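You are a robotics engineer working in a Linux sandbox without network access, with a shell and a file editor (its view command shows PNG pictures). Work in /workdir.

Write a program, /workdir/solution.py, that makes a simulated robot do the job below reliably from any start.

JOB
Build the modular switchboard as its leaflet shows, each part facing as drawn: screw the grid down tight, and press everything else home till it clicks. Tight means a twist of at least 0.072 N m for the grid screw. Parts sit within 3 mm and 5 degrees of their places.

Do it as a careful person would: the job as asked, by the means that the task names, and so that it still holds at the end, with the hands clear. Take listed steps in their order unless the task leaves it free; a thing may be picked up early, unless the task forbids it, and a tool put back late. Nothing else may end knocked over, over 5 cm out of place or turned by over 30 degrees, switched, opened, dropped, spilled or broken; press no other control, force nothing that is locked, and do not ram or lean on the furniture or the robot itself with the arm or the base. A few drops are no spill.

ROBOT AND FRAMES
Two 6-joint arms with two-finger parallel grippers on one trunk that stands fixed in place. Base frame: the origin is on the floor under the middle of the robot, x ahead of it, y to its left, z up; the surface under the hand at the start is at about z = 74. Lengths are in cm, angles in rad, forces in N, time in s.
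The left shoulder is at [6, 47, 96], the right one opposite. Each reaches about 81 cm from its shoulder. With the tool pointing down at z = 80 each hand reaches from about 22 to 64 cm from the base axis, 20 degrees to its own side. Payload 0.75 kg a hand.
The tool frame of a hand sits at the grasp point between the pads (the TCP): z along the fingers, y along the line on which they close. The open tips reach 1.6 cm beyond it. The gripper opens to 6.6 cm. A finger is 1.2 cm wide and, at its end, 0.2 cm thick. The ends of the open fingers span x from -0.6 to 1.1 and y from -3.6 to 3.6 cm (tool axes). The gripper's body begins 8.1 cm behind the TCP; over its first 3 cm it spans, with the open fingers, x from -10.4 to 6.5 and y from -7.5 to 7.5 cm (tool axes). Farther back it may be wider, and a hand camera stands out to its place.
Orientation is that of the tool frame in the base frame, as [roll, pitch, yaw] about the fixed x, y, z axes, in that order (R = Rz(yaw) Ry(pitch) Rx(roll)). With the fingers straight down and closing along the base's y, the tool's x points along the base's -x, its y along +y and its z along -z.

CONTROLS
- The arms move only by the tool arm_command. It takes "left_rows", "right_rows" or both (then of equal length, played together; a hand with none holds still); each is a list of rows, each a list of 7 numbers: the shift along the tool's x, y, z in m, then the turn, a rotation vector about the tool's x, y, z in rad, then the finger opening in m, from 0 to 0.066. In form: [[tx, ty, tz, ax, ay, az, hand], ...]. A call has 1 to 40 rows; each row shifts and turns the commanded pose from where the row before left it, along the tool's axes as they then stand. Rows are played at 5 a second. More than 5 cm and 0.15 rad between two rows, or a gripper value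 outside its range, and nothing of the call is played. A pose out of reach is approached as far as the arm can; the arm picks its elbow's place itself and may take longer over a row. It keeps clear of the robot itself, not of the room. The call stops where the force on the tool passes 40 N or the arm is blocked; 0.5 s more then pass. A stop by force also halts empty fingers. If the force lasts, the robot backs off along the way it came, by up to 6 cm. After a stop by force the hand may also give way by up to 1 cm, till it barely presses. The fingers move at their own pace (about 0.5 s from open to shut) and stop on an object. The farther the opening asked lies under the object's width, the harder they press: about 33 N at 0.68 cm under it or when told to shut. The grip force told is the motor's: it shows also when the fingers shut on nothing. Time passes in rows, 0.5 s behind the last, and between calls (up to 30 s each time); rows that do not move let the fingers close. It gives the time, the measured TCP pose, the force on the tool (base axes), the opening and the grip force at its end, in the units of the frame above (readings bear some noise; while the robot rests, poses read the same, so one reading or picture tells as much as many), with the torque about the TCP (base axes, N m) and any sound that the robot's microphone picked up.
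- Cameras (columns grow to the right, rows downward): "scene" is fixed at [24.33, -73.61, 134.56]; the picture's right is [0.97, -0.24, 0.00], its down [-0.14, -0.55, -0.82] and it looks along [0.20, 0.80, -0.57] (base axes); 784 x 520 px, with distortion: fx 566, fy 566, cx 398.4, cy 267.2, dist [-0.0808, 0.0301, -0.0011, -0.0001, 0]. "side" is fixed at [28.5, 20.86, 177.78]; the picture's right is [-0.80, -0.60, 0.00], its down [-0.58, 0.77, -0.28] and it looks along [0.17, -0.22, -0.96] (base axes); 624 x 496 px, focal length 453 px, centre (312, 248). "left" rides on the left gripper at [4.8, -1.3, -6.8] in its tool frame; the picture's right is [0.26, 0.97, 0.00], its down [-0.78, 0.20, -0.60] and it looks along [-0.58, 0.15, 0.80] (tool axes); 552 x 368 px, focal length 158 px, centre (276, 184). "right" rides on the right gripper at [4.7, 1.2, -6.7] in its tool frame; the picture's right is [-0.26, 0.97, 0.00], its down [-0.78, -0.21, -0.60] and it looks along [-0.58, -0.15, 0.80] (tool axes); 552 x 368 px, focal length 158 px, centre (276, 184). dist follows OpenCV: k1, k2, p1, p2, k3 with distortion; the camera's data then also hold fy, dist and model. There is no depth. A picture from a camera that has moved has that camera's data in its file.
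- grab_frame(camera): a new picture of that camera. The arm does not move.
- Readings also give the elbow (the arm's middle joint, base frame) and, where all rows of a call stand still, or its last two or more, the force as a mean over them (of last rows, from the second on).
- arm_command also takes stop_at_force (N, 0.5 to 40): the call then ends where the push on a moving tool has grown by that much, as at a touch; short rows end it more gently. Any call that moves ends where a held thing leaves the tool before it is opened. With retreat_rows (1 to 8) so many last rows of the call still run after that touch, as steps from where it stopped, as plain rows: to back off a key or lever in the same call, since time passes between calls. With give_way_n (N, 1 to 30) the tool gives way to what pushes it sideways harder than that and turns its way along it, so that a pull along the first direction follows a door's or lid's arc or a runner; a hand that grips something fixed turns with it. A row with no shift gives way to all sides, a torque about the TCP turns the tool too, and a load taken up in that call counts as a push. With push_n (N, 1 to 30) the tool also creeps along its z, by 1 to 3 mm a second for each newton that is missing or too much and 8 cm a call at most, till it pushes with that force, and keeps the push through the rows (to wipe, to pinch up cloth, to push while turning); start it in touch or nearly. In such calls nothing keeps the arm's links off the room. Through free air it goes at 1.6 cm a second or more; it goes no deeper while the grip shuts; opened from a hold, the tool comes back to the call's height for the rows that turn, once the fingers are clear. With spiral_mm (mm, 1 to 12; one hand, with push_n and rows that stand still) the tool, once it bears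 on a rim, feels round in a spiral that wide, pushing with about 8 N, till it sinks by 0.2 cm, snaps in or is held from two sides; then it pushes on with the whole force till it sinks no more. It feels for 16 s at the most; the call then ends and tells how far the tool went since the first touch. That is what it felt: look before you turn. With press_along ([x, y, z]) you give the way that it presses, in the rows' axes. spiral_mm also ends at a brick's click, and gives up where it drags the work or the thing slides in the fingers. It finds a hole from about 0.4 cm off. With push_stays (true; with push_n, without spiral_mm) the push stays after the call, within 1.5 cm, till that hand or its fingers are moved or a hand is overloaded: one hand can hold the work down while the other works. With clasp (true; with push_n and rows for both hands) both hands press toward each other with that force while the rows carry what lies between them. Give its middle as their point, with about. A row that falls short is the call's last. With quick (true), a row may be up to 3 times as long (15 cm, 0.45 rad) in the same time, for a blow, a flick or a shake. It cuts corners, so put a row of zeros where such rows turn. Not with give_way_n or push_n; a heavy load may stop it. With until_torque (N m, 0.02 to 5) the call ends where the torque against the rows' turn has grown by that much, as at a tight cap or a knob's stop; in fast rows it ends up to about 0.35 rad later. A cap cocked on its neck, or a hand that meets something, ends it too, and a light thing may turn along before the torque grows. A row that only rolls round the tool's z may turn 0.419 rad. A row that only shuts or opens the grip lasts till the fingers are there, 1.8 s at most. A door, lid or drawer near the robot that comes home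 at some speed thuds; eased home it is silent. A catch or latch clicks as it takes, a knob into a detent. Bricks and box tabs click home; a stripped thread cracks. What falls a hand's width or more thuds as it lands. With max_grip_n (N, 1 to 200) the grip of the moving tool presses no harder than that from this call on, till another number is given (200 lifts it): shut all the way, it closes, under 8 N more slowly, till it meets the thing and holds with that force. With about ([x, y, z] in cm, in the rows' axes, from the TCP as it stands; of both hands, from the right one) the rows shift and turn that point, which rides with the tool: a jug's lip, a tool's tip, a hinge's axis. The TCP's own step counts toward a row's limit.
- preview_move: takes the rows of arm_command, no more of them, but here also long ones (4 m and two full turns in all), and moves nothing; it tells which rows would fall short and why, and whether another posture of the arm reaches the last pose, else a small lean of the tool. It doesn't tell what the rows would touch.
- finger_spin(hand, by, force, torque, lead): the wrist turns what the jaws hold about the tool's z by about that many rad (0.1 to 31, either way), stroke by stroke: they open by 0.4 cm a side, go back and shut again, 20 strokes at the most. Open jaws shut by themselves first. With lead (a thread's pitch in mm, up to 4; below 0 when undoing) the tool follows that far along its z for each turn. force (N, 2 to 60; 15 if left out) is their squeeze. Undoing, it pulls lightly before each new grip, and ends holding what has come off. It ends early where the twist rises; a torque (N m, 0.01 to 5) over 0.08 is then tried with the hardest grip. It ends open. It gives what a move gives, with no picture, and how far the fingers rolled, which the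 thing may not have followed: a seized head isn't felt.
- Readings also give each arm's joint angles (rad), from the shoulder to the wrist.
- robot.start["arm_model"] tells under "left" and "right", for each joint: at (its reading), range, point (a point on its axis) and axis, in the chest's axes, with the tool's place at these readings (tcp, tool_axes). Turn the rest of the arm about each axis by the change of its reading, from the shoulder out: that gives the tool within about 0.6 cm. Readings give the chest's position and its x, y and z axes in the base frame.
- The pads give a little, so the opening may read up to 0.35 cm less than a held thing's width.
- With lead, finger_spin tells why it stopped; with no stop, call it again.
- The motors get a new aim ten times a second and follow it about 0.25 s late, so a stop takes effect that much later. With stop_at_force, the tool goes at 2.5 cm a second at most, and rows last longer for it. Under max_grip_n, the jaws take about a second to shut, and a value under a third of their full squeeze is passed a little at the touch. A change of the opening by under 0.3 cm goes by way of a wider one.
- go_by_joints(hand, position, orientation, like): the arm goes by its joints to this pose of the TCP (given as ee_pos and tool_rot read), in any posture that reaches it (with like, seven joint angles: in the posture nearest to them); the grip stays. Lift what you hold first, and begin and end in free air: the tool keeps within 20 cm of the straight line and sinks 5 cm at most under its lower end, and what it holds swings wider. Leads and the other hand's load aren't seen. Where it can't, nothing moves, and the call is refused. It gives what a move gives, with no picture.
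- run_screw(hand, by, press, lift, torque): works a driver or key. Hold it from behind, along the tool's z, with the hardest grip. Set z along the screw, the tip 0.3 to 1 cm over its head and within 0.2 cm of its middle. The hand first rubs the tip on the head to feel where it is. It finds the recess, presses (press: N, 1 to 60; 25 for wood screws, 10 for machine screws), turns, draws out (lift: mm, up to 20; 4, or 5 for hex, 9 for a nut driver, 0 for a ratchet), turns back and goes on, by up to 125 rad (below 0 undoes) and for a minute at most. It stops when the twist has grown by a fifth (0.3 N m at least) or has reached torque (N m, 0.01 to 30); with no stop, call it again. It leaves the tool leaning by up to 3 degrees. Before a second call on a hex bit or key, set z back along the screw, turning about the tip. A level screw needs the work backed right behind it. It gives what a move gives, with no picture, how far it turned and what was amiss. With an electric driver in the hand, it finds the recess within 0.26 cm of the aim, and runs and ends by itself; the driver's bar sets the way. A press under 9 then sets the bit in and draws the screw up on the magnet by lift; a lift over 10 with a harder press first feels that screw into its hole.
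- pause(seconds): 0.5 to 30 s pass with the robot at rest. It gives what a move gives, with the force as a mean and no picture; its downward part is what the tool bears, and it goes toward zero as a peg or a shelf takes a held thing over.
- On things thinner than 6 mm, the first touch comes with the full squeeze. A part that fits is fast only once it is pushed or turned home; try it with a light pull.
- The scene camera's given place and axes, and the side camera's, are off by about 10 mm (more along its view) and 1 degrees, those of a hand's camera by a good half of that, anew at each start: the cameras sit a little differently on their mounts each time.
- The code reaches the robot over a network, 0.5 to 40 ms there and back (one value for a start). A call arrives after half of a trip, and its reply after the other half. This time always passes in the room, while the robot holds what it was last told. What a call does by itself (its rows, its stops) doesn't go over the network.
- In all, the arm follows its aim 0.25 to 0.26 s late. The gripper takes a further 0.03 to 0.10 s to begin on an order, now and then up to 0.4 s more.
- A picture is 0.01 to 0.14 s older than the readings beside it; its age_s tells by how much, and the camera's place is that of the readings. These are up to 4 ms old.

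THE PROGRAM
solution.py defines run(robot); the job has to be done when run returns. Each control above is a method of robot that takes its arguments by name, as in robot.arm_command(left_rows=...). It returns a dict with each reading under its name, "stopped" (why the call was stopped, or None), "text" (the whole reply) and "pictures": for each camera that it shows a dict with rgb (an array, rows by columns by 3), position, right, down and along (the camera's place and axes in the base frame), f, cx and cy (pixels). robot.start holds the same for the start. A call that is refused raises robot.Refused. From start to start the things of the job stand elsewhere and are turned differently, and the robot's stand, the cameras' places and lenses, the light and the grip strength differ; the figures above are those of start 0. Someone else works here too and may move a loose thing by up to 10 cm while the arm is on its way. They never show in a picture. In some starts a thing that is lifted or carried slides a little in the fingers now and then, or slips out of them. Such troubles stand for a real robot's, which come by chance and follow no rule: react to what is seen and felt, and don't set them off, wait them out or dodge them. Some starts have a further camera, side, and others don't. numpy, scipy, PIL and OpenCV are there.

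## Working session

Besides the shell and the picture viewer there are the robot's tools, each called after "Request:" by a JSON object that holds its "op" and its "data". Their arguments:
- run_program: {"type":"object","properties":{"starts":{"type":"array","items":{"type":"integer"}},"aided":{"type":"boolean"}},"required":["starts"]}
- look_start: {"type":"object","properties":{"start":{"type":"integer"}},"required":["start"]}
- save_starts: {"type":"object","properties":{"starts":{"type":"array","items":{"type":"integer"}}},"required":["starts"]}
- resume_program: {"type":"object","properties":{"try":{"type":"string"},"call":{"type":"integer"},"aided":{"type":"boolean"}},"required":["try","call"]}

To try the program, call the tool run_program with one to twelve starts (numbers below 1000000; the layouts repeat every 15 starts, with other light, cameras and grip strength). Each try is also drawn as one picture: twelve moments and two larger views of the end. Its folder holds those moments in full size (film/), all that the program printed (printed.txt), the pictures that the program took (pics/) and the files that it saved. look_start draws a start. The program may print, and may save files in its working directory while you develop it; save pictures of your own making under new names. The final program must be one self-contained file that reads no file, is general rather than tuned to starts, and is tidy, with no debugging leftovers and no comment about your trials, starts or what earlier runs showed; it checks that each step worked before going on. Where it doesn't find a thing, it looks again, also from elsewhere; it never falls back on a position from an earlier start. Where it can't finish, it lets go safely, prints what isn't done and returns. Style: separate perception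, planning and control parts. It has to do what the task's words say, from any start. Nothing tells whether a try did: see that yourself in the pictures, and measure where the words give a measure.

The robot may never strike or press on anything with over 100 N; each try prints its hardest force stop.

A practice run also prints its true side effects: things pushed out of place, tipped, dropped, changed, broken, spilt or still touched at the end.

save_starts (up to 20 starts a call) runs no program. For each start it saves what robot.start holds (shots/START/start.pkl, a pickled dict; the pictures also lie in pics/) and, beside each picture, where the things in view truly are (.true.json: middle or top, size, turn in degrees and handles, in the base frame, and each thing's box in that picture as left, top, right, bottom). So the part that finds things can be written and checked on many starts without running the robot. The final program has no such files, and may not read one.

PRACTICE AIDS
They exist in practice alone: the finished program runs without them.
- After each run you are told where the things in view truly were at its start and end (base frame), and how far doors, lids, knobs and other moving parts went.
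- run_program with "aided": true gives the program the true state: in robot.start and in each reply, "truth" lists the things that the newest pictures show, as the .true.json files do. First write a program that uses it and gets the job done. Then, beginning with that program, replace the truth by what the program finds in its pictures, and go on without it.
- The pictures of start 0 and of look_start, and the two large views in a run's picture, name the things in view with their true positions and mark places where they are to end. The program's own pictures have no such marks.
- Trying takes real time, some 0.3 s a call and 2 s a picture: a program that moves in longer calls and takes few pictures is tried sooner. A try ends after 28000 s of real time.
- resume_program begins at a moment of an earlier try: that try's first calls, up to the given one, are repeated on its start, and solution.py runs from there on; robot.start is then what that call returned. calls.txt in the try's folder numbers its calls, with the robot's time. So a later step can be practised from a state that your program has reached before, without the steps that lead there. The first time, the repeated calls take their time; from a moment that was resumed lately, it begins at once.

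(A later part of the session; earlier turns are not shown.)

```bash
cd /workdir && cat src/d_planning.py src/e_control.py
```

```text
# ======================================================================================
# Planning
# ======================================================================================

LEANS = lattice(*[np.linspace(-40, 40, 9) * DEG] * 2, [0])
ATTITUDES = np.array([turn(lean) @ turn(roll * Z) @ FINGERS_DOWN for lean in LEANS[length(LEANS) < 43 * DEG]
                      for roll in np.arange(-180, 180, 20) * DEG])
FINGER_GAP, SEAT_GAP = 0.9, 0.25  # how much wider than a part the fingers open: on the bench, and in the box
SKEWS = np.arange(-45, 46, 15) * DEG  # closing fingers turn a part that lies this much askew to them
RELAY_COST, SKEW_COST = 5, 12
STROKE = 5.2  # how far the wrist turns a screw in one go


class Failure(Exception):
    """A step did not work."""


def strain(arm, tools):
    """How hard it is for the arm to work finely at these tool poses; infinite where it cannot get there."""
    linkage, q = arm.linkage, arm.calibration.joints(tools)
    spare = (np.minimum(q - linkage.low, linkage.high - q) / [0.1, 0.04, 0.1, 0.1, 0.06, 0.15]).min(-1)
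    bend = np.minimum(q[..., 2], (q + arm.calibration.error(q))[..., 2]) - linkage.crank
    stretch = 1 / np.sin(np.maximum(bend, 0.1) / 2)
    cost = 0.5 * np.maximum(stretch - 2, 0) ** 2 + np.maximum(2 - spare, 0) ** 2
    return np.where((spare > 1) & (bend > 0.3) & (q[..., 4] > 0.3) & (abs(q[..., 3]) < 1.6), cost, np.inf)


def clearance(body, tools, things):
    """For each tool pose, the least room between the body (points with their margins) and the things."""
    points, margins = body
    placed = points @ np.swapaxes(tools[..., :3, :3], -1, -2) + tools[..., None, :3, 3]
    room = np.full(placed.shape[:-1], 5.0)
    for thing in things:
        local = apply(inverse(thing.pose), placed)
        near = ((local > thing.shape.low - 4) & (local < thing.shape.high + 4)).all(-1)
        room[near] = np.minimum(room[near], thing.shape.distance(local[near]))
    return (room - margins).min(-1)


def within_reach(arm, tool):
    """The tool pose, leant towards the shoulder as far as it takes for the arm to reach it."""
    shoulder = apply(arm.calibration.base, arm.linkage.shoulder)
    for _ in range(45):
        if length(tool[:3, 3] - tool[:3, 2] * arm.linkage.hand - shoulder) < arm.linkage.span - 1.2:
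            break
        tool = nudged(tool, np.r_[0, 0, 0, DEG * unit(np.cross(shoulder - tool[:3, 3], tool[:3, 2]))])
    return tool


def sweep(arm, start, goal, pace=1.0):
    """Tool poses, a row apart, along a straight line; the last joint turns evenly, within its range."""
    rolls = arm.calibration.joints(np.array([start, goal]))[:, 5]
    swing = unit(np.cross(start[:3, 2], goal[:3, 2])) * np.arccos(np.clip(start[:3, 2] @ goal[:3, 2], -1, 1))
    way = goal[:3, 3] - start[:3, 3]
    count = int(max(length(way) / 3.5, (np.ptp(rolls) + length(swing) + length(way[:2]) / 50) / 0.13) / pace) + 1
    poses = []
    for fraction in np.arange(1, count) / count:
        pose = within_reach(arm, nudged(start, fraction * np.r_[way, swing]))
        roll = rolls[0] + fraction * (rolls[1] - rolls[0]) - arm.calibration.joints(pose)[5]
        poses.append(pose @ turn(arm.linkage.sense * roll * Z))
    return poses + [goal]


def route(arm, goal, things):
    """The lowest free way to the goal: straight up, across, and straight down."""
    start, body = arm.tool, arm.body()
    tips = [pose[2, 3] for pose in (start, goal)]
    best, best_room = None, 0.3
    for retreat, rise in itertools.product((0, 5, 10), (0, 1.5, 3, 4.5, 6, 8, 10, 13, 16)):
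        ends = [within_reach(arm, shift(z=max(min(tips) + rise - pose[2, 3], 0)) @ pose) for pose in (start, goal)]
        stops = [ends[0], *(within_reach(arm, shift(-retreat) @ end) for end in ends if retreat), ends[1]]
        across = [pose for a, b in itertools.pairwise(stops) for pose in sweep(arm, a, b)]
        if np.isinf(strain(arm, np.array(across))).any():
            continue
        room = clearance(body, np.array([ends[0], *across]), things).min()
        if room > best_room + 0.1:
            best, best_room = sweep(arm, start, ends[0], 0.6) + across + sweep(arm, ends[1], goal, 0.5), room
        if room > 1.8:
            break
    if best is None:
        raise Failure("there is no free way for the arm")
    return best


def viewpoints(arm, target, distance, things):
    """Free tool poses from which the hand camera has the target in the open part of its picture."""
    eye = arm.calibration.mount[:3, 3]
    tools = ATTITUDES.copy()
    tools[:, :3, 3] = target - tools[:, :3, :3] @ (eye + distance * unit(Z - 0.2 * unit(eye * [1, 1, 0])))
    tools = tools[strain(arm, tools) < 2]
    return tools[clearance(arm.body(), tools, things) > 2]


def grasps(kind):
    """Tool poses in the part's frame that hold it, and the part's width between the pads."""
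    tools, widths = [], []
    for (point, heading, width), half, pitch in itertools.product(kind.grips, (0, np.pi), range(-180, 180, 6)):
        tools.append(shift(*point) @ turn((heading + half + np.pi / 2) * Z) @ turn(pitch * DEG * Y)
                     @ FINGERS_DOWN @ shift(*-PAD))
        widths.append(width)
    return np.array(tools), np.array(widths)


def posture_cost(arm, tools):
    tilt = np.arccos(np.clip(-tools[..., 2, 2], -1, 1))
    camera_high = np.maximum(tools[..., 2, 0], 0)
    cost = strain(arm, tools) + (tilt / (30 * DEG)) ** 2 + (tools[..., 2, 1] / 0.15) ** 2 + 2 * camera_high
    return np.where((tilt < 56 * DEG) & (abs(tools[..., 2, 1]) < 0.4), cost, np.inf)


def crowding_cost(arm, tools, opening, things):
    """The cost of the hand's nearness to things while it comes straight down to the tool poses."""
    body = hand_points(min(opening, WIDEST), arm.calibration.mount)
    room = np.min([clearance(body, shift(z=rise) @ tools, things) for rise in (0, 1, 2.5, 4.5)], 0)
    return np.where(room > -0.1, (np.maximum(0.5 - room, 0) / 0.3) ** 2, np.inf)


def grasp_costs(arm, tools, openings, things):
    """What it costs to have the hand at each of the tool poses, with the fingers that far open."""
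    costs = posture_cost(arm, tools)
    for opening in set(openings):
        chosen = (costs < 30) & (openings == opening)
        costs[chosen] += crowding_cost(arm, tools[chosen], opening, things)
    return np.where((costs < 30) & (openings < WIDEST), costs, np.inf)


def askew(tools, widths, skew):
    """The grasps turned about the upright through their pads, and the openings that they then need."""
    pads = tools[:, :3, :3] @ PAD + tools[:, :3, 3]
    turned = turn(skew * Z) @ tools
    turned[:, :3, 3] += pads - apply(turn(skew * Z), pads)
    return turned, (widths + 2.3 * abs(np.sin(skew))) / np.cos(skew) + FINGER_GAP


@dataclass
class Carry:
    """One way to take a part and to put it somewhere else."""
    cost: float = np.inf
    arm: object = None
    take: np.ndarray = None  # the tool in the part's frame as the fingers close
    opening: float = 0.0
    held: np.ndarray = None  # the part in the tool's frame once they have closed
    width: float = 0.0
    goal: np.ndarray = None
    final: bool = True  # whether the goal is the part's seat, and not a place to change the grasp
    then: object = None  # the carry that is to follow

    def ends(self, pose):
        """The tool's poses wherever it takes or leaves a part that starts from this pose."""
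        return [pose @ self.take, self.goal @ inverse(self.held), *(self.then.ends(self.goal) if self.then else ())]


def cheapest(carries):
    return min(carries, key=lambda carry: carry.cost, default=Carry())


def plan_direct(arms, kind, pose, goals, things, gap=FINGER_GAP, skews=(0,)):
    """The best way to move a part to one of the goals in a single grasp, which opens by the gap there."""
    tools, widths = grasps(kind)
    carries = []
    for arm, skew in itertools.product(arms, skews):
        takes, openings = askew(pose @ tools, widths, skew)
        costs = grasp_costs(arm, takes, openings, things) + SKEW_COST * abs(skew)
        usable = np.flatnonzero(np.isfinite(costs))
        for goal in goals if len(usable) else ():
            total = costs[usable] + 1.5 * grasp_costs(arm, goal @ tools[usable], widths[usable] + gap, things)
            i = usable[total.argmin()]
            carries.append(Carry(total.min(), arm, inverse(pose) @ takes[i], openings[i], inverse(tools[i]), widths[i], goal))
    return cheapest(carries)


def free_places(kind, rests, things):
    """Poses on the mat, in these ways of resting, where the part has room all round."""
    spots = [shift(*spot) for spot in lattice(np.arange(-10.6, 18, 1.5), np.arange(-38, 38, 1.5), [0])]
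    yaws = kind.turns(1 if kind.symmetry == ROUND and len(rests) == 1 else 12)
    places = (np.array(spots)[:, None] @ np.array([yaw @ rest for yaw in yaws for rest in rests])).reshape(-1, 4, 4)
    points = kind.shape.surface()
    corners = points @ np.swapaxes(places[:, :3, :3], 1, 2) + places[:, None, :3, 3]
    places = places[((corners[..., 0] > MAT_X[0]) & (abs(corners[..., 1]) < MAT_Y[1])).all(1)]
    others = [thing for thing in things if thing.shape is not BENCH]
    for rise in (0, 1.5):
        places = places[clearance((points, 0), shift(z=rise) @ places, others) > 1.0]
    return places


def plan_relay(arms, part, places, things, goals=(), skews=(0,)):
    """A carry to one of the places; where goals are given, to one from which a second carry leads to them."""
    tools, widths = grasps(part.kind)

    def ease(ends):
        costs = np.full(len(places), np.inf)
        for arm in arms:
            there = np.min([grasp_costs(arm, *end, things) for end in ends], 0)
            usable = np.argsort(there)[:min(np.isfinite(there).sum(), 80)]
            here = posture_cost(arm, places[:, None] @ tools[usable])
            costs = np.minimum(costs, (there[usable] + here).min(1, initial=np.inf))
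        return costs

    rough = ease([askew(part.pose @ tools, widths, skew) for skew in skews])
    if goals:
        rough += ease([(goal @ tools, widths + SEAT_GAP) for goal in goals])
    best, tried = Carry(), 0
    while rough.min(initial=np.inf) < best.cost - 1 and tried < (10 if best.arm else 60):
        place, tried = places[rough.argmin()], tried + 1
        rough += 1.5 * (length(places[:, :3, 3] - place[:3, 3]) < 2) * (places[:, :3, 0] @ place[:3, 0] > 0.8)
        first = plan_direct(arms, part.kind, part.pose, [place], things, skews=skews)
        if goals:
            first.then = plan_direct(arms, part.kind, place, goals, things, SEAT_GAP)
            first.cost += first.then.cost
        best = cheapest([best, first])
    return replace(best, cost=best.cost + RELAY_COST, final=False)


def plan_towards(arms, parts, seat_pose, things):
    """Of these like parts the one that is the easiest to bring to the seat, and its next carry."""
    kind = parts[0].kind
    goals = [seat_pose @ t for t in kind.turns(kind.symmetry)]

    def direct(part, around):
        return plan_direct(arms, kind, part.pose, goals, around, SEAT_GAP)

    def relay(part, around):
        return plan_relay(arms, part, free_places(kind, [shift()], around), around, goals)

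    def fetch(part, around):
        """Brings nearer what no hand can take squarely, and lays on its side what lies upside down."""
        sides = [rest @ t for rest, _ in resting_poses(kind, True)[1:] for t in kind.turns(2)]
        if tilt_of(part.pose) > 2:
            return plan_relay(arms, part, free_places(kind, sides, around), around)
        if tilt_of(part.pose) > 1 or np.isinf(plan_direct(arms, kind, part.pose, [part.pose], around).cost):
            return plan_relay(arms, part, free_places(kind, [shift()], around), around, skews=SKEWS)
        return Carry()

    best = parts[0], Carry()
    for (good_enough, way), part in itertools.product(((0, direct), (RELAY_COST + 4, relay), (99, fetch)), parts):
        if best[1].cost > good_enough:
            carry = way(part, [thing for thing in things if thing is not part])
            best = min(best, (part, carry), key=lambda plan: plan[1].cost)
    return best


def plan_carry(arms, parts, seat_pose, things, loose):
    """The next part to take, and its carry: one of these like parts, or a loose one that is in the hand's way."""
    part, carry = plan_towards(arms, parts, seat_pose, things)
    if np.isfinite(carry.cost):
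        return part, carry
    movable = [other for other in loose if other not in parts and not other.kind.plate]
    part, carry = plan_towards(arms, parts, seat_pose, [thing for thing in things if thing not in movable])
    if np.isfinite(carry.cost):
        ends = np.array(carry.ends(part.pose))
        hand = hand_points(carry.opening, carry.arm.calibration.mount)
        kept_free = [Thing(Shape(solids=block(9, 5, -12, 2, -2)), end) for end in ends]
        rooms = {other: min(clearance(hand, ends, [other]).min(), clearance((part.shape.surface(), 0.5), carry.goal, [other]))
                 for other in movable}
        for other in sorted((other for other in movable if rooms[other] < 0.5), key=rooms.get):
            around = [thing for thing in things if thing is not other]
            aside = plan_relay(arms, other, free_places(other.kind, [shift()], around + kept_free), around)
            if np.isfinite(aside.cost):
                return other, aside
    raise Failure(f"no hand can take the {part.kind.name} where it lies")


def plan_set_down(arm, things):
    """A free place near the hand where it can stand or lay down what it holds."""
    kind = arm.load.kind
    lying = [rest @ t for rest, _ in resting_poses(kind, True) for t in kind.turns(kind.outlines)]
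    for rests in ([shift()], lying):
        places = free_places(kind, rests, things)
        tools = places @ inverse(arm.load.pose)
        costs = posture_cost(arm, tools) + 0.05 * length(tools[:, :3, 3] - arm.tool[:3, 3])
        near = np.argsort(costs)[:200]
        costs = costs[near] + crowding_cost(arm, tools[near], arm.width + FINGER_GAP, things)
        if np.isfinite(costs).any():
            return places[near[costs.argmin()]]
    raise Failure(f"there is no place to put the {kind.name} down")


def plan_press(arms, part, point, things):
    """The arm, the opening and the tool's pose with which the fingertips touch the part on both sides of the point."""
    tools, widths = grasps(part.kind)
    tools, openings = part.pose @ tools, 0.5 * widths
    lowest = FINGERTIP - np.clip(5 * tools[:, 2, :1], -0.48, 0.48) * X
    tools[:, :3, 3] = point - (tools[:, :3, :3] @ lowest[..., None])[..., 0]
    costs = np.array([grasp_costs(arm, shift(z=0.2) @ tools, openings, things) for arm in arms])
    if np.isinf(costs.min()):
        raise Failure(f"no hand can press on the {part.kind.name}")
    arm, best = np.unravel_index(costs.argmin(), costs.shape)
    return arms[arm], openings[best], tools[best]


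def plan_turning(arms, point):
    """The arm that can best spin its upright tool over the point, and the tool's pose at the start of a stroke."""
    options = []
    for arm in arms:
        tool = within_reach(arm, shift(*point) @ FINGERS_DOWN @ shift(z=-FINGERTIP[2]))
        tool = shift(*point - apply(tool, FINGERTIP * Z)) @ tool
        tool = tool @ turn(-arm.linkage.sense * arm.calibration.joints(tool)[5] * Z)
        options.append((strain(arm, tool), arm, tool @ turn(-STROKE / 2 * Z)))
    cost, arm, tool = min(options, key=lambda option: option[0])
    if np.isinf(cost):
        raise Failure("no hand can stand upright over the screw")
    return arm, tool
# ======================================================================================
# Control
# ======================================================================================


def camera_pose(shot):
    pose = shift(*shot["position"])
    pose[:3, :3] = Rotation.from_matrix(np.array([shot["right"], shot["down"], shot["along"]]).T).as_matrix()
    return pose


class Arm:
    """Moves one arm in the work frame, and makes up for the sag and the friction of its soft joints."""

    SAG = np.array([0, -11.2, -7.6, -7, -2.4, 0]) / 1000
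    FRICTION = np.array([2, 4.5, 4, 3.3, 3.4, 3.2]) / 1000
    LOAD_FRICTION = np.array([0, 5.7, 4, 0, 2, 0]) / 1000

    def __init__(self, robot, side, sounds):
        self.robot, self.side, self.sounds = robot, side, sounds
        self.linkage = Linkage(robot.start, side)
        self.read(robot.start)
        mount = inverse(self.linkage.pose(self.q)) @ camera_pose(robot.start["pictures"][side])
        self.calibration = Calibration(self.linkage, mount)
        self.aim = self.q  # what the motors were last told; None where the robot has changed that by itself
        self.trim = np.zeros(6)
        self.opening = WIDEST
        self.load = None  # what the hand holds, placed in the tool's frame

    def read(self, reply):
        pose = shift(*reply[self.side + "_ee_pos"])
        pose[:3, :3] = Rotation.from_euler("xyz", reply[self.side + "_tool_rot"]).as_matrix()
        self.q = self.linkage.joints(pose)
        self.width = reply[self.side + "_width"]
        self.stopped = reply.get("stopped")
        self.sounds += (reply.get("heard") or "").replace(",", " ").split()
        self.reply, self.force = reply, np.array(reply[self.side + "_contact_force"])  #dbg
        if reply.get("heard") or self.stopped or 'out of reach' in reply['text']: report(self, '  !')  #dbg

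    @property
    def tool(self):
        return self.calibration.tool(self.q)

    @property
    def rest(self):
        """A pose on the arm's own side, out of the other arm's way."""
        return self.calibration.base @ shift(*self.linkage.shoulder + [29, 0, 10]) @ FINGERS_DOWN

    def body(self):
        """Points on the hand and on what it holds, with their margins."""
        points, margins = hand_points(max(self.width, self.opening), self.calibration.mount)
        if self.load:
            held = apply(self.load.pose, self.load.shape.surface())
            points, margins = np.r_[points, held], np.r_[margins, np.zeros(len(held))]
        return points, margins

    def aims(self, tools):
        """The aims that draw the joints through the tool poses; the first one only takes up the slack."""
        at, aims = self.q, []
        for q in self.calibration.joints(np.array(tools)):
            levers = self.linkage.weight_levers(q)
            pull = np.clip((q - at) / 0.001, -1, 1)
            lead = self.trim + self.SAG * levers + pull * (self.FRICTION + self.LOAD_FRICTION * abs(levers))
            aims += [q + lead] if aims else [at + lead, q + lead]
            at = np.where(abs(pull) < 1, at, q)
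        return aims

    def play(self, steps, **options):
        """Sends rows for these steps in the tool's axes."""
        rows = [[*np.round(np.divide(step, [100, 100, 100, 1, 1, 1]), 7).tolist(), self.opening / 100] for step in steps]
        for first in range(0, len(rows), 40):
            self.read(self.robot.arm_command(**{self.side + "_rows": rows[first:first + 40]}, **options))
            if self.stopped or "push_n" in options:
                self.aim = None
                return

    def follow(self, tools):
        """Runs through the tool poses, one in each row."""
        if self.aim is None:
            self.settle(self.tool, learn=False)
        aims, steps = self.aims(tools), []
        for before, after in itertools.pairwise(map(self.linkage.pose, [self.aim, *aims])):
            step = difference(inverse(before) @ after, shift())
            count = int(max(length(step[:3]) / 4.9, length(step[3:]) / 0.149)) + 1
            steps += [np.r_[apply(turn(-step[3:] * i / count), step[:3]), step[3:]] / count for i in range(count)]
        self.aim = aims[-1]
        self.play(steps)
        if self.stopped:
            raise Failure("the arm was stopped on its way")

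    def settle(self, goal, learn=True):
        """Goes the last millimetres to a pose, by an aim that does not build on earlier ones."""
        aim = self.aims([goal])[-1]
        pose = self.linkage.pose(aim)
        try:
            self.read(self.robot.go_by_joints(hand=self.side, position=pose[:3, 3].tolist(),
                                              orientation=Rotation.from_matrix(pose[:3, :3]).as_euler("xyz").tolist(),
                                              like=np.insert(aim, 2, 0).tolist()))
            self.aim = self.q if self.stopped else aim
        except self.robot.Refused:
            self.aim = self.q if self.aim is None else self.aim
            self.follow([goal])
        if learn and length(goal[:3, 3] - self.tool[:3, 3]) < 0.4:
            self.trim = np.clip(self.trim + 0.15 * (self.calibration.joints(goal) - self.q), -0.008, 0.008)

    def go(self, goal, pace=1.0):
        self.follow(sweep(self, self.tool, goal, pace))

    def travel(self, goal, things):
        self.follow(route(self, goal, things))
        self.settle(goal)

    def grip(self, opening, rows=3, **options):
        self.opening = float(np.clip(opening, 0, WIDEST))
        self.play(np.zeros((rows, 6)), **options)

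    def push(self, force, rows, **options):
        """Presses straight down."""
        self.play(np.zeros((rows, 6)), push_n=force, press_along=(-self.tool[2, :3]).tolist(), **options)

    def roll(self, angle, rate=0.4, **options):
        """Turns the last joint alone."""
        if self.aim is None:
            self.settle(self.tool, learn=False)
        count = int(abs(angle) / rate) + 1
        self.aim = self.aim + self.linkage.sense * angle * np.eye(6)[5]
        self.play([np.eye(6)[5] * angle / count] * count, **options)

    def picture(self):
        shot = self.robot.grab_frame(camera=self.side)["pictures"][self.side]
        return Picture(shot, self.q, self.width, self.calibration.mount, self.calibration.camera(self.q)[0])
```

```bash
cd /workdir && cat dev/harness.py dev/build.py dev/S.py dev/x7.py dev/last.sh dev/calls.py; ls runs shots v | head -120
```

```text
import pickle as _pk, time as _time, traceback as _tb, json as _json, glob as _glob, os as _os
np.set_printoptions(precision=2,suppress=True,linewidth=220)
_LOG=[];_SAY=[None];OPT={}
def say(*a):
    a=[round(float(x),2) if isinstance(x,(float,np.floating)) else x for x in a]
    s=' '.join(' '.join(map(str,a)).replace('[ ','[').split())
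    if _SAY[0] is None: print(f'[{len(_LOG)}]',s)
    elif _SAY[0]:
        with open(_SAY[0],'a') as f: print(f'[{len(_LOG)}]',s,file=f)
def pp(T): return 'None' if T is None else f'{T[:3,3]} y{np.degrees(yaw_of(T)):.1f} t{np.degrees(tilt_of(T)):.1f}'
def dd(d): return '<'+' '.join(f'{v*100:.0f}' for v in d[:3])+'|'+' '.join(f'{v:.1f}' for v in np.degrees(d[3:]))+'>'
def report(arm,tag,goal=None):
    r=arm.reply
    extra=[l.replace('; the commanded pose is now the measured one','')[:130] for l in r['text'].split('\n') if not l.startswith(('left_','right_','chest','clock','truth','stops so')) and 'joints allow' not in l]
    if _SAY[0] and 'torque grew' not in str(extra): say(tag,'w',arm.width,*extra)
class Recorder:
    def __init__(s,robot): s.robot=robot;s.start=robot.start;s.Refused=robot.Refused;s.f=open('log.pkl','wb');_pk.dump(('start',{},dict(robot.start)),s.f);s.truth=robot.start.get('truth');s.last=robot.start;s.moved=0
    def __getattr__(s,name):
        def call(**kw):
            try: r=getattr(s.robot,name)(**kw)
            except s.robot.Refused as e:
                _LOG.append(name);_pk.dump((name,kw,str(e)),s.f);say('REFUSED',name,str(e)[:150]);raise
            q=dict(r)
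            if q.get('pictures'): q['pictures']={k:dict(v,rgb=cv2.imencode('.png',np.asarray(v['rgb'],np.uint8))[1]) for k,v in q['pictures'].items()}
            if r.get('truth'): s.truth=r['truth']
            _LOG.append(name);_pk.dump((name,kw,q),s.f);s.f.flush()
            if name!='grab_frame': s.last=r;s.moved=len(_LOG)
            if s.last['clock']>OPT.get('clock',1e9): raise SystemError('time is up')
            return r
        return call
class _P(_pk.Pickler):
    def persistent_id(s,o):
        if isinstance(o,Recorder): return 'robot'
        if isinstance(o,(Kind,Shape)):
            for k,v in globals().items():
                if v is o: return k
                if isinstance(v,Kind) and v.shape is o: return k+'.shape'
        if isinstance(o,type) and globals().get(o.__name__) is o and o is not Rotation: return o.__name__
    def reducer_override(s,o):
        if type(o) in (Builder,Arm,Linkage,Calibration,Thing,Part,Seat,Fit,Picture): return (object.__new__,(type(o),),o.__dict__)
        return NotImplemented
def load_state(f,robot):
    u=_pk.Unpickler(open(f,'rb'));u.persistent_load=lambda k:robot if k=='robot' else eval(k);return u.load()
def checkpoint(J,seat):
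    i=J.seats.index(seat);say('SEAT',i,seat.kind.name,'call',J.arms[0].robot.moved,'t',J.arms[0].robot.last['clock'])
    with open(f'state{i}.pkl','wb') as f: _P(f).dump(J)
    if i>=OPT.get('until',99): raise SystemError('until')
def restored(robot):
    if robot.start['clock']>1: return load_state('/workdir/runs/'+OPT['state'],robot)
_run=globals().get('run')
def run(robot):
    _SAY[0]='say.txt';t=_time.time();c=_time.process_time();R=Recorder(robot)
    try: globals().get('experiment',_run)(R)
    except SystemError as e: say(e)
    except Exception: say(_tb.format_exc());print(_tb.format_exc()[-400:])
    say('END clock',R.last['clock'],'real',_time.time()-t,'cpu',_time.process_time()-c)
import sys,glob,re
def build(extra=None,final=False):
    parts=[open(f).read().rstrip('\n')+'\n' for f in sorted(glob.glob('/workdir/src/[a-z]_*.py'))]
    s='\n\n'.join(parts)
    if final: s=''.join(l.replace('  #final','') for l in s.splitlines(True) if '#dbg' not in l)
    else:
        s=''.join(l for l in s.splitlines(True) if '#final' not in l)
        s+='\n\n'+open('/workdir/dev/harness.py').read()
        for e in extra or []: s+='\n\n'+(f'OPT.update({e})' if '=' in e else open(e).read())
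    return s
if __name__=='__main__':
    a=sys.argv[1:]
    s=build(final=True) if a==['final'] else build(a)
    compile(s,'solution.py','exec');open('/workdir/solution.py','w').write(s);print(len(s.splitlines()),'lines')
import sys,pickle,json,glob,time,linecache
sys.path.insert(0,'/workdir')
from dev.build import build
from dev.mont import mont
_src=build();open('/tmp/built.py','w').write(_src)
exec(compile(_src,'/tmp/built.py','exec'))
def readlog(run):
    f=open(glob.glob(f'/workdir/runs/{run}*/log.pkl')[0] if '_' not in run else f'/workdir/runs/{run}/log.pkl','rb');out=[]
    while True:
        try: n,kw,r=pickle.load(f)
        except EOFError: return out
        if n!='start' and isinstance(r,dict):
            for v in (r.get('pictures') or {}).values(): v['rgb']=cv2.imdecode(v['rgb'],1)
        out.append((n,kw,r))
def overlay(pic,things,others=(),sc=2,fingers=False):
    im=cv2.resize(np.clip(pic.rgb,0,255).astype(np.uint8),None,fx=sc,fy=sc,interpolation=cv2.INTER_CUBIC)
    if fingers: cv2.drawContours(im,cv2.findContours(cv2.resize(pic.fingers.astype(np.uint8),None,fx=sc,fy=sc),cv2.RETR_LIST,1)[0],-1,(255,0,255),1)
    for t in things:
        for u in pic.project(edge_points(pic,t,[o for o in (*things,*others) if o is not t],4)[0]): cv2.circle(im,tuple(np.round(((u+.5)*sc-.5)*16).astype(int)),14,(0,255,255),-1,cv2.LINE_AA,4)
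    return im
def P4(p,R):
    T=np.eye(4);T[:3,:3]=R;T[:3,3]=p;return T
exec(open('/workdir/dev/x_common.py').read())
class Stub:
    def __init__(s,st): s.start=st
def replay(run,n=None,cal=None):
    """pictures of a run with the calibration applied; each has .other (tool of the other arm), .truth, .call"""
    LG=readlog(run);cal=cal or (f'/workdir/runs/{run}/cal.pkl' if n is None else None)
    st=LG[0][2] if n is None else pickle.load(open(f'/workdir/shots/{n}/start.pkl','rb'));A={s:Arm(Stub(st),s,[]) for s in('left','right')};out=[]
    for a,c in zip(A.values(),pickle.load(open(cal or f'/workdir/dev/cal{n}.pkl','rb'))):
        c['linkage']=a.linkage;a.calibration.__dict__.update(c)
    for i,(name,kw,r) in enumerate(LG):
        if isinstance(r,str): continue
        if name!='grab_frame':
            for a in A.values(): a.read(r)
        elif kw['camera'] in A:
            a=A[kw['camera']];a.robot.grab_frame=lambda camera:r
            p=a.picture();p.side=a.side;p.call=i;p.raw=r['pictures'][a.side]['rgb'];p.truth=r.get('truth');p.origin=origin(a);p.other=A['left' if a.side=='right' else 'right'].tool;out.append(p)
    return out
def fitdims(make,dims,groups,reaches=(3,2,2),sig=.15):
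    """groups: list of [pictures,pose,cov,others]"""
    from scipy.optimize import least_squares
    keys=list(dims);x0=np.array([dims[k] for k in keys],float);x=x0.copy()
    for reach in reaches:
        O=[];sh=make(**dict(zip(keys,x)))
        for gi,g in enumerate(groups):
            for p in g[0]:
                t=Thing(sh,g[1]);pts,nr=edge_points(p,t,g[3],3)
                if not len(pts): continue
                px,st=nearest_edges(p,p.project(pts),nr,reach);eye=apply(inverse(g[1]),p.eye)
                E=sh.outline(eye);loc=apply(inverse(g[1]),pts);d=E[:,1]-E[:,0]
                fr=np.clip(((loc[:,None]-E[:,0])*d).sum(-1)/(d*d).sum(-1),0,1);idx=length(loc[:,None]-E[:,0]-fr[...,None]*d).argmin(1)
                m=st>6;O.append((gi,p,eye,idx[m],fr[np.arange(len(idx)),idx][m,None],px[m],nr[m]))
        def res(v):
            sh=make(**dict(zip(keys,v[:len(keys)])));st=v[len(keys):].reshape(-1,6);o=[(v[:len(keys)]-x0)/sig*.3]
            for gi,p,eye,idx,fr,px,nr in O:
                E=sh.outline(eye);o.append(((p.project(apply(nudged(groups[gi][1],st[gi]),E[idx,0]*(1-fr)+E[idx,1]*fr))-px)*nr).sum(1))
            return np.concatenate(o+[s/np.sqrt(np.diag(g[2])) for s,g in zip(st,groups)])
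        s=least_squares(res,np.r_[x,np.zeros(6*len(groups))],loss='cauchy',f_scale=.4,max_nfev=8);x=s.x[:len(keys)]
        for g,st in zip(groups,s.x[len(keys):].reshape(-1,6)): g[1]=nudged(g[1],st)
    print({k:round(float(v),2) for k,v in zip(keys,x)},np.median(abs(s.fun)).round(2))
    return make(**dict(zip(keys,x)))
def zoom(pic,things,centre,half=45,sc=4,others=(),gamma=1):
    u=pic.project(np.array(centre,float));M=np.array([[sc,0,(half-u[0])*sc],[0,sc,(half-u[1])*sc]])
    im=cv2.warpAffine(getattr(pic,'raw',None) if hasattr(pic,'raw') else np.clip(pic.rgb,0,255).astype(np.uint8),M,(int(2*half*sc),int(2*half*sc)),flags=cv2.INTER_CUBIC)
    if gamma!=1: im=(255*(im/255.)**gamma).astype(np.uint8)
    for t in things:
        for v in pic.project(edge_points(pic,t,[o for o in (*things,*others) if o is not t],3)[0]): cv2.circle(im,tuple(np.round((M@[*v,1])*16).astype(int)),14,(0,255,255),-1,cv2.LINE_AA,4)
    return im
def set5(ks=range(6)):
    out=[]
    for d in pickle.load(open('/workdir/dev/set5.pkl','rb')):
        if d['k'] in ks:
            raw=cv2.imdecode(d['png'],1);p=Picture(dict(rgb=raw,f=157.9,cx=276,cy=184),None,d['w'],d['mount'],d['camera']);p.raw=raw;p.k=d['k'];p.truth=d['truth'];p.origin=d['origin'];out.append(p)
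    return out
def all_true(n):
    seen=[]
    for f in sorted(glob.glob(f'/workdir/shots/{n}/pics/*.true.json')):
        for t in json.load(open(f))['things']:
            if not any(s['name']==t['name'] and length(np.subtract(s['centre'],t['centre']))<.5 for s in seen): seen.append(t)
    return seen
def views_of(P,kind,far=18):
    V=[]
    for p in P:
        if not p.truth: continue
        parts=true_parts(p.truth,p.origin)
        for t in parts:
            if t.kind is kind and t.tilt<3:
                e=apply(inverse(t.pose),p.eye)-[0,0,kind.shape.high[2]];c=apply(t.pose,kind.shape.surface())
                if length(e)<far and p.shows(c).all() and not p.blocked(c,[o for o in parts if o is not t]).mean()>.1: V.append((length(e),p,t,e,[o for o in parts if o is not t]))
    return sorted(V,key=lambda v:v[0])
def survey(n):
    D,seen,o=pickle.load(open(f'/workdir/dev/set{n}.pkl','rb'));out=[]
    for d in D:
        raw=cv2.imdecode(d['png'],1);p=Picture(dict(rgb=raw,f=d['f'],cx=276,cy=184),d['joints'],d['w'],d['mount'],d['camera']);p.raw=raw;p.truth=seen;p.origin=o;p.side=d['side'];p.call=d['call'];p.n=n
        if p.eye[2]<37: out.append(p)
    return out,true_parts(seen,o)
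SETS=(15,17,18,21,22,26,27,40)
def closeup(pic,centre,half=3.2,n=200,things=(),others=(),up=Z,gamma=1):
    a=unit(np.array(centre,float)-pic.eye);r=unit(np.cross(a,up+[1e-3,0,0]));d=np.cross(a,r);D=length(centre-pic.eye)
    g=lattice(*[np.linspace(-half,half,n)]*2);px=pic.project(centre+g[:,:1]*d+g[:,1:]*r).reshape(n,n,2).astype(np.float32)
    im=cv2.remap(pic.raw if hasattr(pic,'raw') else np.clip(pic.rgb,0,255).astype(np.uint8),px,None,cv2.INTER_CUBIC)
    if gamma!=1: im=(255*(im/255.)**gamma).astype(np.uint8)
    for t in things:
        q=edge_points(pic,t,[o for o in (*things,*others) if o is not t],2)[0]-pic.eye
        for v in (np.c_[q@r,q@d]/(q@a)[:,None]*D/half+1)*(n-1)/2: cv2.circle(im,tuple(np.round(v*16).astype(int)),10,(0,255,255),-1,cv2.LINE_AA,4)
    return im
def sheet(ims,cols,name='v/a.png'):
    ims=list(ims)+[0*ims[0]]*(-len(ims)%cols)
    cv2.imwrite('/workdir/'+name,np.vstack([np.hstack(ims[i:i+cols]) for i in range(0,len(ims),cols)])[...,::-1])
def label(im,s):
    im=np.ascontiguousarray(im);cv2.putText(im,str(s),(2,11),0,.38,(0,0,0),3,cv2.LINE_AA);cv2.putText(im,str(s),(2,11),0,.38,(255,255,0),1,cv2.LINE_AA);return im
def fitted(n):
    out=[]
    for name,pose in pickle.load(open('/workdir/dev/fitted.pkl','rb'))[n]:
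        k=kind_of(name);t=Thing(k.shape,pose);t.kind=k;t.name=name;out.append(t)
    return out
def all_views(kind,far=20,sets=SETS,cache={}):
    V=[]
    for n in sets:
        if n not in cache: cache[n]=survey(n)[0]
        parts=fitted(n)
        for t in parts:
            if t.kind is kind:
                o=[x for x in parts if x is not t]+[Thing(BOX)];c=apply(t.pose,kind.shape.surface());c=c[c[:,2]>c[:,2].max()-.2]
                for p in cache[n]:
                    e=apply(inverse(t.pose),p.eye)-[0,0,kind.shape.high[2]]
                    if length(e)<far and p.shows(c).all() and not p.blocked(c,o).mean()>.1: V.append((length(e),p,t,e,o))
    return sorted(V,key=lambda v:v[0])
def mosaic(P,z,xs=(-16,22),ys=(-43,42),c=.1):
    a,b=np.arange(xs[1],xs[0],-c),np.arange(ys[1],ys[0],-c);g=lattice(a,b,[z]).reshape(len(a),len(b),3);S=0;W=1e-30
    for p in P:
        w=p.shows(g)*((p.eye[2]-z)/length(g-p.eye))**30/length(g-p.eye)**4;S=S+w[...,None]*p.colours(p.project(g));W=W+w
    im=np.ascontiguousarray(np.clip(S/W[...,None],0,255).astype(np.uint8))
    for x in range(-15,25,5):
        for y in range(-40,45,5): cv2.drawMarker(im,(int((ys[1]-y)/c),int((xs[1]-x)/c)),(0,255,255),0,5)
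    return im
def builder(n):
    LG=readlog(f'025_start{n}');J=Builder(Stub(LG[0][2]))
    for a,c in zip(J.arms,pickle.load(open(f'/workdir/runs/025_start{n}/cal.pkl','rb'))): c['linkage']=a.linkage;a.calibration.__dict__.update(c)
    J.loose=[Part(t.kind,t.pose) for t in fitted(n)]+([Part(KNOB,shift(5.95,-14.3))] if n==15 else [])
    return J
def experiment(robot):
    J=load_state('/workdir/runs/030_start21/state4.pkl',robot);arm=J.arms[1];J.arm=arm
    for a in J.arms: a.read(robot.start);a.aim=None
    seat=J.seats[3];place=J.place_of(seat)
    def t6(): return float(-Rotation.from_euler('xyz',arm.reply['right_tool_rot']).as_matrix()[:,2]@arm.reply['right_ft_torque'])
    def yaw():
        arm.picture();return [t for t in robot.truth if 'screw' in t['name']][:1]
    _,start=plan_turning([arm],[*place[:2,3],GRID_TOP]);start=inverse(place)@start
    arm.grip(1.4);J.lift(1.3);say(yaw())
    def grab(q6):
        arm.roll(q6-arm.q[5]);S=start@turn((q6+2.6)*Z)
        arm.settle(shift(z=1.15)@J.sight_seat(seat)@S);goal=shift(z=.08)@J.sight_seat(seat)@S@shift(-.2)
        for _ in range(6):
            arm.settle(goal,learn=False);d=difference(arm.tool,goal)
            if length(d[:2])<.1 and abs(d[2])<.04: break
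        arm.grip(0,4);say('GRIP',dd(d),'w',arm.width,arm.force)
    def step(a):
        arm.play([np.eye(6)[5]*a/4]*4);o=[t6()]
        for _ in range(3): arm.read(robot.pause(seconds=.5));o.append(t6())
        say(' ',np.array(o),np.mean(o),'w',arm.width,arm.force[2],[t['yaw'] for t in yaw()])
    for k in range(2):
        grab(-.5)
        for i in range(5): step(-.3 if k==0 else -.5)
        arm.grip(1.4);J.lift(1.3)
    for k in range(3):
        grab(-2.6)
        for i in range(5): step(.3)
        arm.grip(1.4);J.lift(1.3)
d=$(ls -d /workdir/runs/* | tail -1); echo $d; grep -v -E "${1:- look }" $d/say.txt | cut -c1-${2:-330}
from dev.S import *
LG=readlog(sys.argv[1])
for rg in sys.argv[2:]:
    a,b=map(int,rg.split('-'))
    for i in range(a,b+1):
        n,kw,r=LG[i]
        if n=='grab_frame': continue
        s=kw.get('hand') or ('left' if 'left_rows' in kw else 'right');rows=np.array(kw.get(s+'_rows',[[0]*7]))
        print(i,len(rows),rows[:,:3].sum(0)*100,{k:v for k,v in kw.items() if 'rows' not in k},r[s+'_ee_pos'],np.delete(r[s+'_joint angles'],2),r[s+'_contact_force'],r[s+'_width'],[l for l in r['text'].split('\n') if not l.startswith(('left_','right_','chest','clock','truth','stops so')) and 'joints allow' not in l])
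runs:
002_start6
003_start0
004_start0
004_start5
005_start0
005_start1
005_start5
006_start6
007_start1
008_start1
009_start1
010_start1
011_start0
011_start1
012_start1
013_start1
014_start1
015_start1
016_start1
017_start1
018_start1
019_start1
020_start1
021_start1
022_start1
023_start1
024_start0
024_start1
024_start5
025_start15
025_start17
025_start18
025_start21
025_start22
025_start26
025_start27
025_start40
026_start21
026_start27
027_start21
028_start21
029_start21
030_start21
031_start21
032_start21
033_start21

shots:
0
1
10
11
12
13
14
15
16
17
18
19
2
3
4
5
6
7
8
9

v:
a.png
b.png
m.png
m2.png
sc0.png
sc1.png
sc2.png
sc3.png
```

View /workdir/start0/pics/000_scene.png

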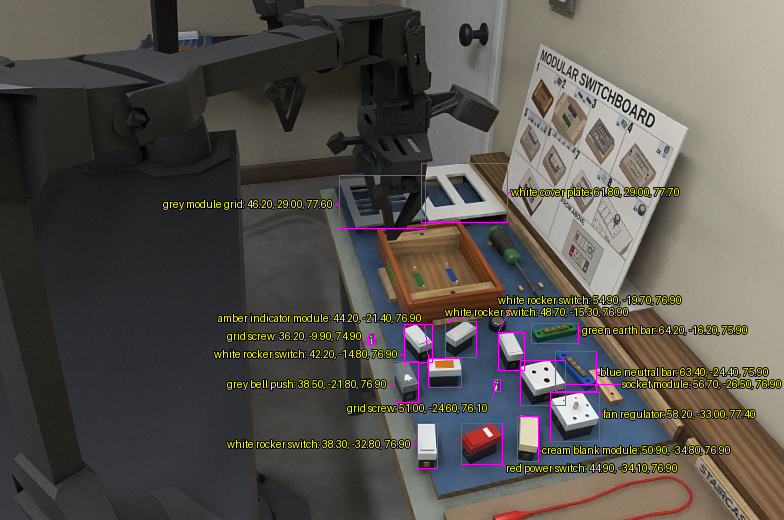

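```bash
cd /workdir && ls pics start0 start0/pics runs/003_start0 runs/003_start0/pics | head -80; cat shots/0/pics/*scene*.true.json | head -c 3500
```

```text
pics:

runs/003_start0:
calls.txt
film
film.png
log.pkl
pics
printed.txt
solution.py

runs/003_start0/pics:
000_left.json
000_left.png
000_right.json
000_right.png
000_scene.json
000_scene.png
000_side.json
000_side.png
004_right.json
004_right.png
007_left.json
007_left.png
009_left.json
009_left.png
011_left.json
011_left.png
013_left.json
013_left.png
016_left.json
016_left.png
018_left.json
018_left.png
020_left.json
020_left.png
022_left.json
022_left.png
025_left.json
025_left.png
028_left.json
028_left.png
031_left.json
031_left.png
033_left.json
033_left.png
037_right.json
037_right.png
039_right.json
039_right.png
041_right.json
041_right.png
043_right.json
043_right.png
046_right.json
046_right.png
048_scene.json
048_scene.png
049_side.json
049_side.png

start0:
pics

start0/pics:
000_left.json
000_left.png
000_right.json
000_right.png
000_scene.json
000_scene.png
000_side.json
000_side.png
{"time_s": 0.0, "things": [{"name": "grey module grid", "centre": [46.2, 29.0, 77.6], "size": [20.5, 14.0, 0.5], "yaw": -90.0, "tilt": 0, "foot_top_z": [77.4, 77.9], "box": [339, 175, 425, 228]}, {"name": "blue neutral bar", "centre": [63.4, -24.4, 75.9], "size": [7.0, 1.8, 1.5], "yaw": 100.0, "tilt": 0, "foot_top_z": [75.2, 76.6], "box": [555, 351, 596, 391]}, {"name": "green earth bar", "centre": [64.2, -16.2, 75.9], "size": [7.0, 1.8, 1.5], "yaw": 2.0, "tilt": 0, "foot_top_z": [75.2, 76.6], "box": [531, 323, 578, 343]}, {"name": "grid screw", "centre": [36.2, -9.9, 74.9], "size": [0.9, 0.9, 1.8], "yaw": 55.0, "tilt": 0, "foot_top_z": [74.0, 75.8], "box": [368, 333, 374, 344]}, {"name": "grid screw", "centre": [51.0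, -24.6, 76.1], "size": [0.9, 0.9, 1.8], "yaw": -160.0, "tilt": 0, "foot_top_z": [75.2, 77.0], "box": [494, 379, 500, 391]}, {"name": "amber indicator module", "centre": [44.2, -21.4, 76.9], "size": [2.2, 4.5, 3.5], "yaw": 79.0, "tilt": 0, "foot_top_z": [75.2, 78.7], "box": [428, 358, 461, 387]}, {"name": "white rocker switch", "centre": [48.7, -15.3, 76.9], "size": [2.2, 4.5, 3.5], "yaw": -62.0, "tilt": 0, "foot_top_z": [75.2, 78.7], "box": [445, 321, 476, 357]}, {"name": "white rocker switch", "centre": [42.2, -14.8, 76.9], "size": [2.2, 4.5, 3.5], "yaw": -164.0, "tilt": 0, "foot_top_z": [75.2, 78.7], "box": [404, 324, 432, 362]}, {"name": "white rocker switch", "centre": [38.3, -32.8, 76.9], "size": [2.2, 4.5, 3.5], "yaw": 166.0, "tilt": 0, "foot_top_z": [75.2, 78.7], "box": [417, 423, 437, 468]}, {"name": "fan regulator", "centre": [58.2, -33.0, 77.4], "size": [4.5, 4.5, 4.5], "yaw": -90.0, "tilt": 0, "foot_top_z": [75.2, 79.7], "box": [550, 392, 599, 441]}, {"name": "red power switch", "centre": [44.9, -34.1, 76.9], "size": [2.2, 4.5, 3.5], "yaw": 104.0, "tilt": 0, "foot_top_z": [75.2, 78.7], "box": [461, 423, 502, 464]}, {"name": "socket module", "centre": [56.7, -26.5, 76.9], "size": [4.5, 4.5, 3.5], "yaw": -178.0, "tilt": 0, "foot_top_z": [75.2, 78.7], "box": [520, 360, 565, 405]}, {"name": "cream blank module", "centre": [50.9, -34.8, 76.9], "size": [2.2, 4.5, 3.5], "yaw": 155.0, "tilt": 0, "foot_top_z": [75.2, 78.7], "box": [517, 416, 538, 461]}, {"name": "white rocker switch", "centre": [54.9, -19.7, 76.9], "size": [2.2, 4.5, 3.5], "yaw": -4.0, "tilt": 0, "foot_top_z": [75.2, 78.7], "box": [498, 332, 524, 370]}, {"name": "grey bell push", "centre": [38.5, -21.8, 76.9], "size": [2.2, 4.5, 3.5], "yaw": 4.0, "tilt": 0, "foot_top_z": [75.2, 78.7], "box": [393, 361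, 418, 402]}, {"name": "white cover plate", "centre": [61.8, 29.0, 77.7], "size": [23.2, 16.4, 0.7], "yaw": -90.0, "tilt": 0, "foot_top_z": [77.4, 78.1], "box": [421, 163, 507, 222]}]}
```

```bash
cd /workdir && python3 -c "
import cv2,glob,numpy as np
fs=sorted(glob.glob('runs/003_start0/pics/0*_left.png')+glob.glob('runs/003_start0/pics/0*_right.png'))
ims=[cv2.putText(cv2.resize(cv2.imread(f),(276,184)),f[-13:],(2,12),0,.4,(0,255,255)) for f in fs]
ims+=[0*ims[0]]*(-len(ims)%5)
cv2.imwrite('v/a.png',np.vstack([np.hstack(ims[i:i+5]) for i in range(0,len(ims),5)]))
"
```

```text
(no output)
```

View /workdir/v/a.png

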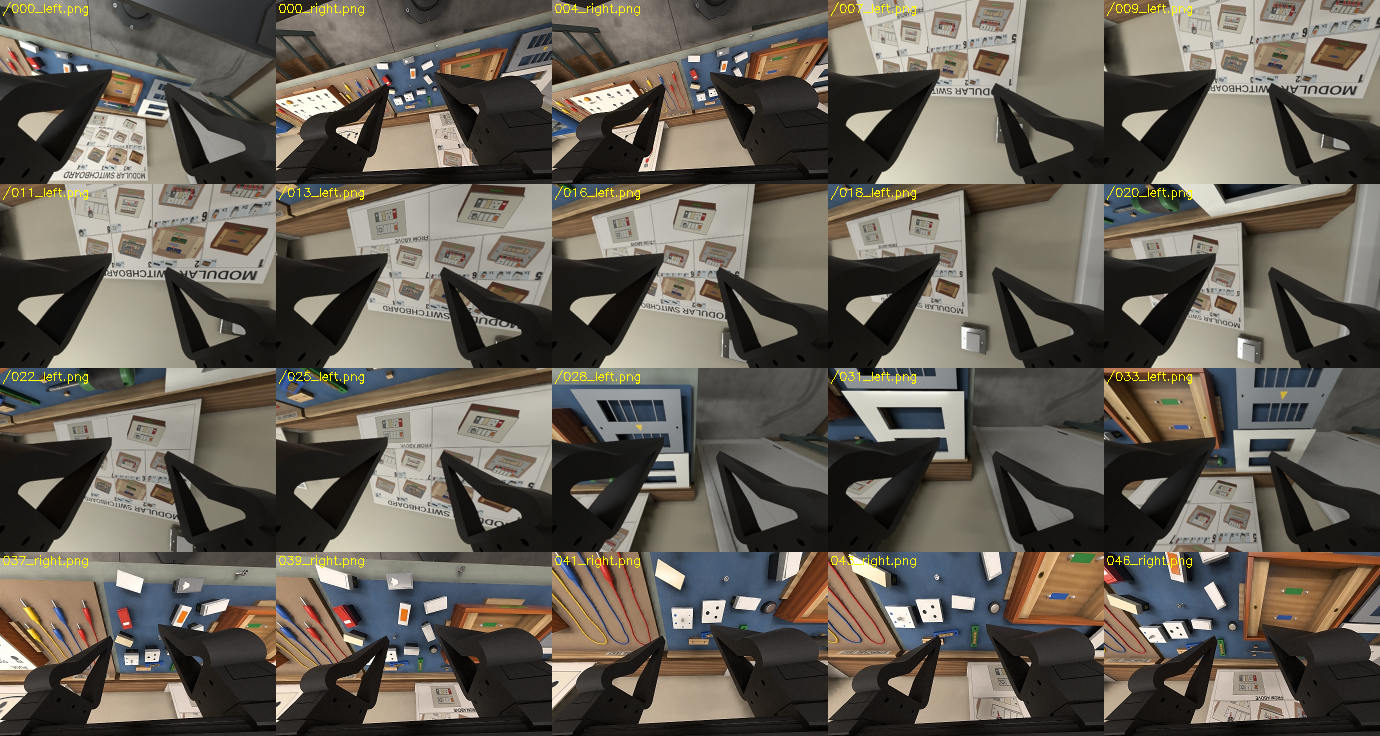

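```bash
cd /workdir && python3 -c "
import cv2,glob,numpy as np
a=cv2.imread('start0/pics/000_scene.png')
M=cv2.getPerspectiveTransform(np.float32([[541,44],[689,127],[590,296],[503,196]]),np.float32([[0,0],[900,0],[900,700],[0,700]]))
A=cv2.warpPerspective(a,M,(900,700),flags=cv2.INTER_CUBIC)
b=cv2.imread('runs/003_start0/pics/009_left.png')[20:160,180:300][::-1,::-1]
B=cv2.resize(b,(600,700),interpolation=cv2.INTER_CUBIC)
cv2.imwrite('v/a.png',np.hstack([A,B]))
"
```

```text
(no output)
```

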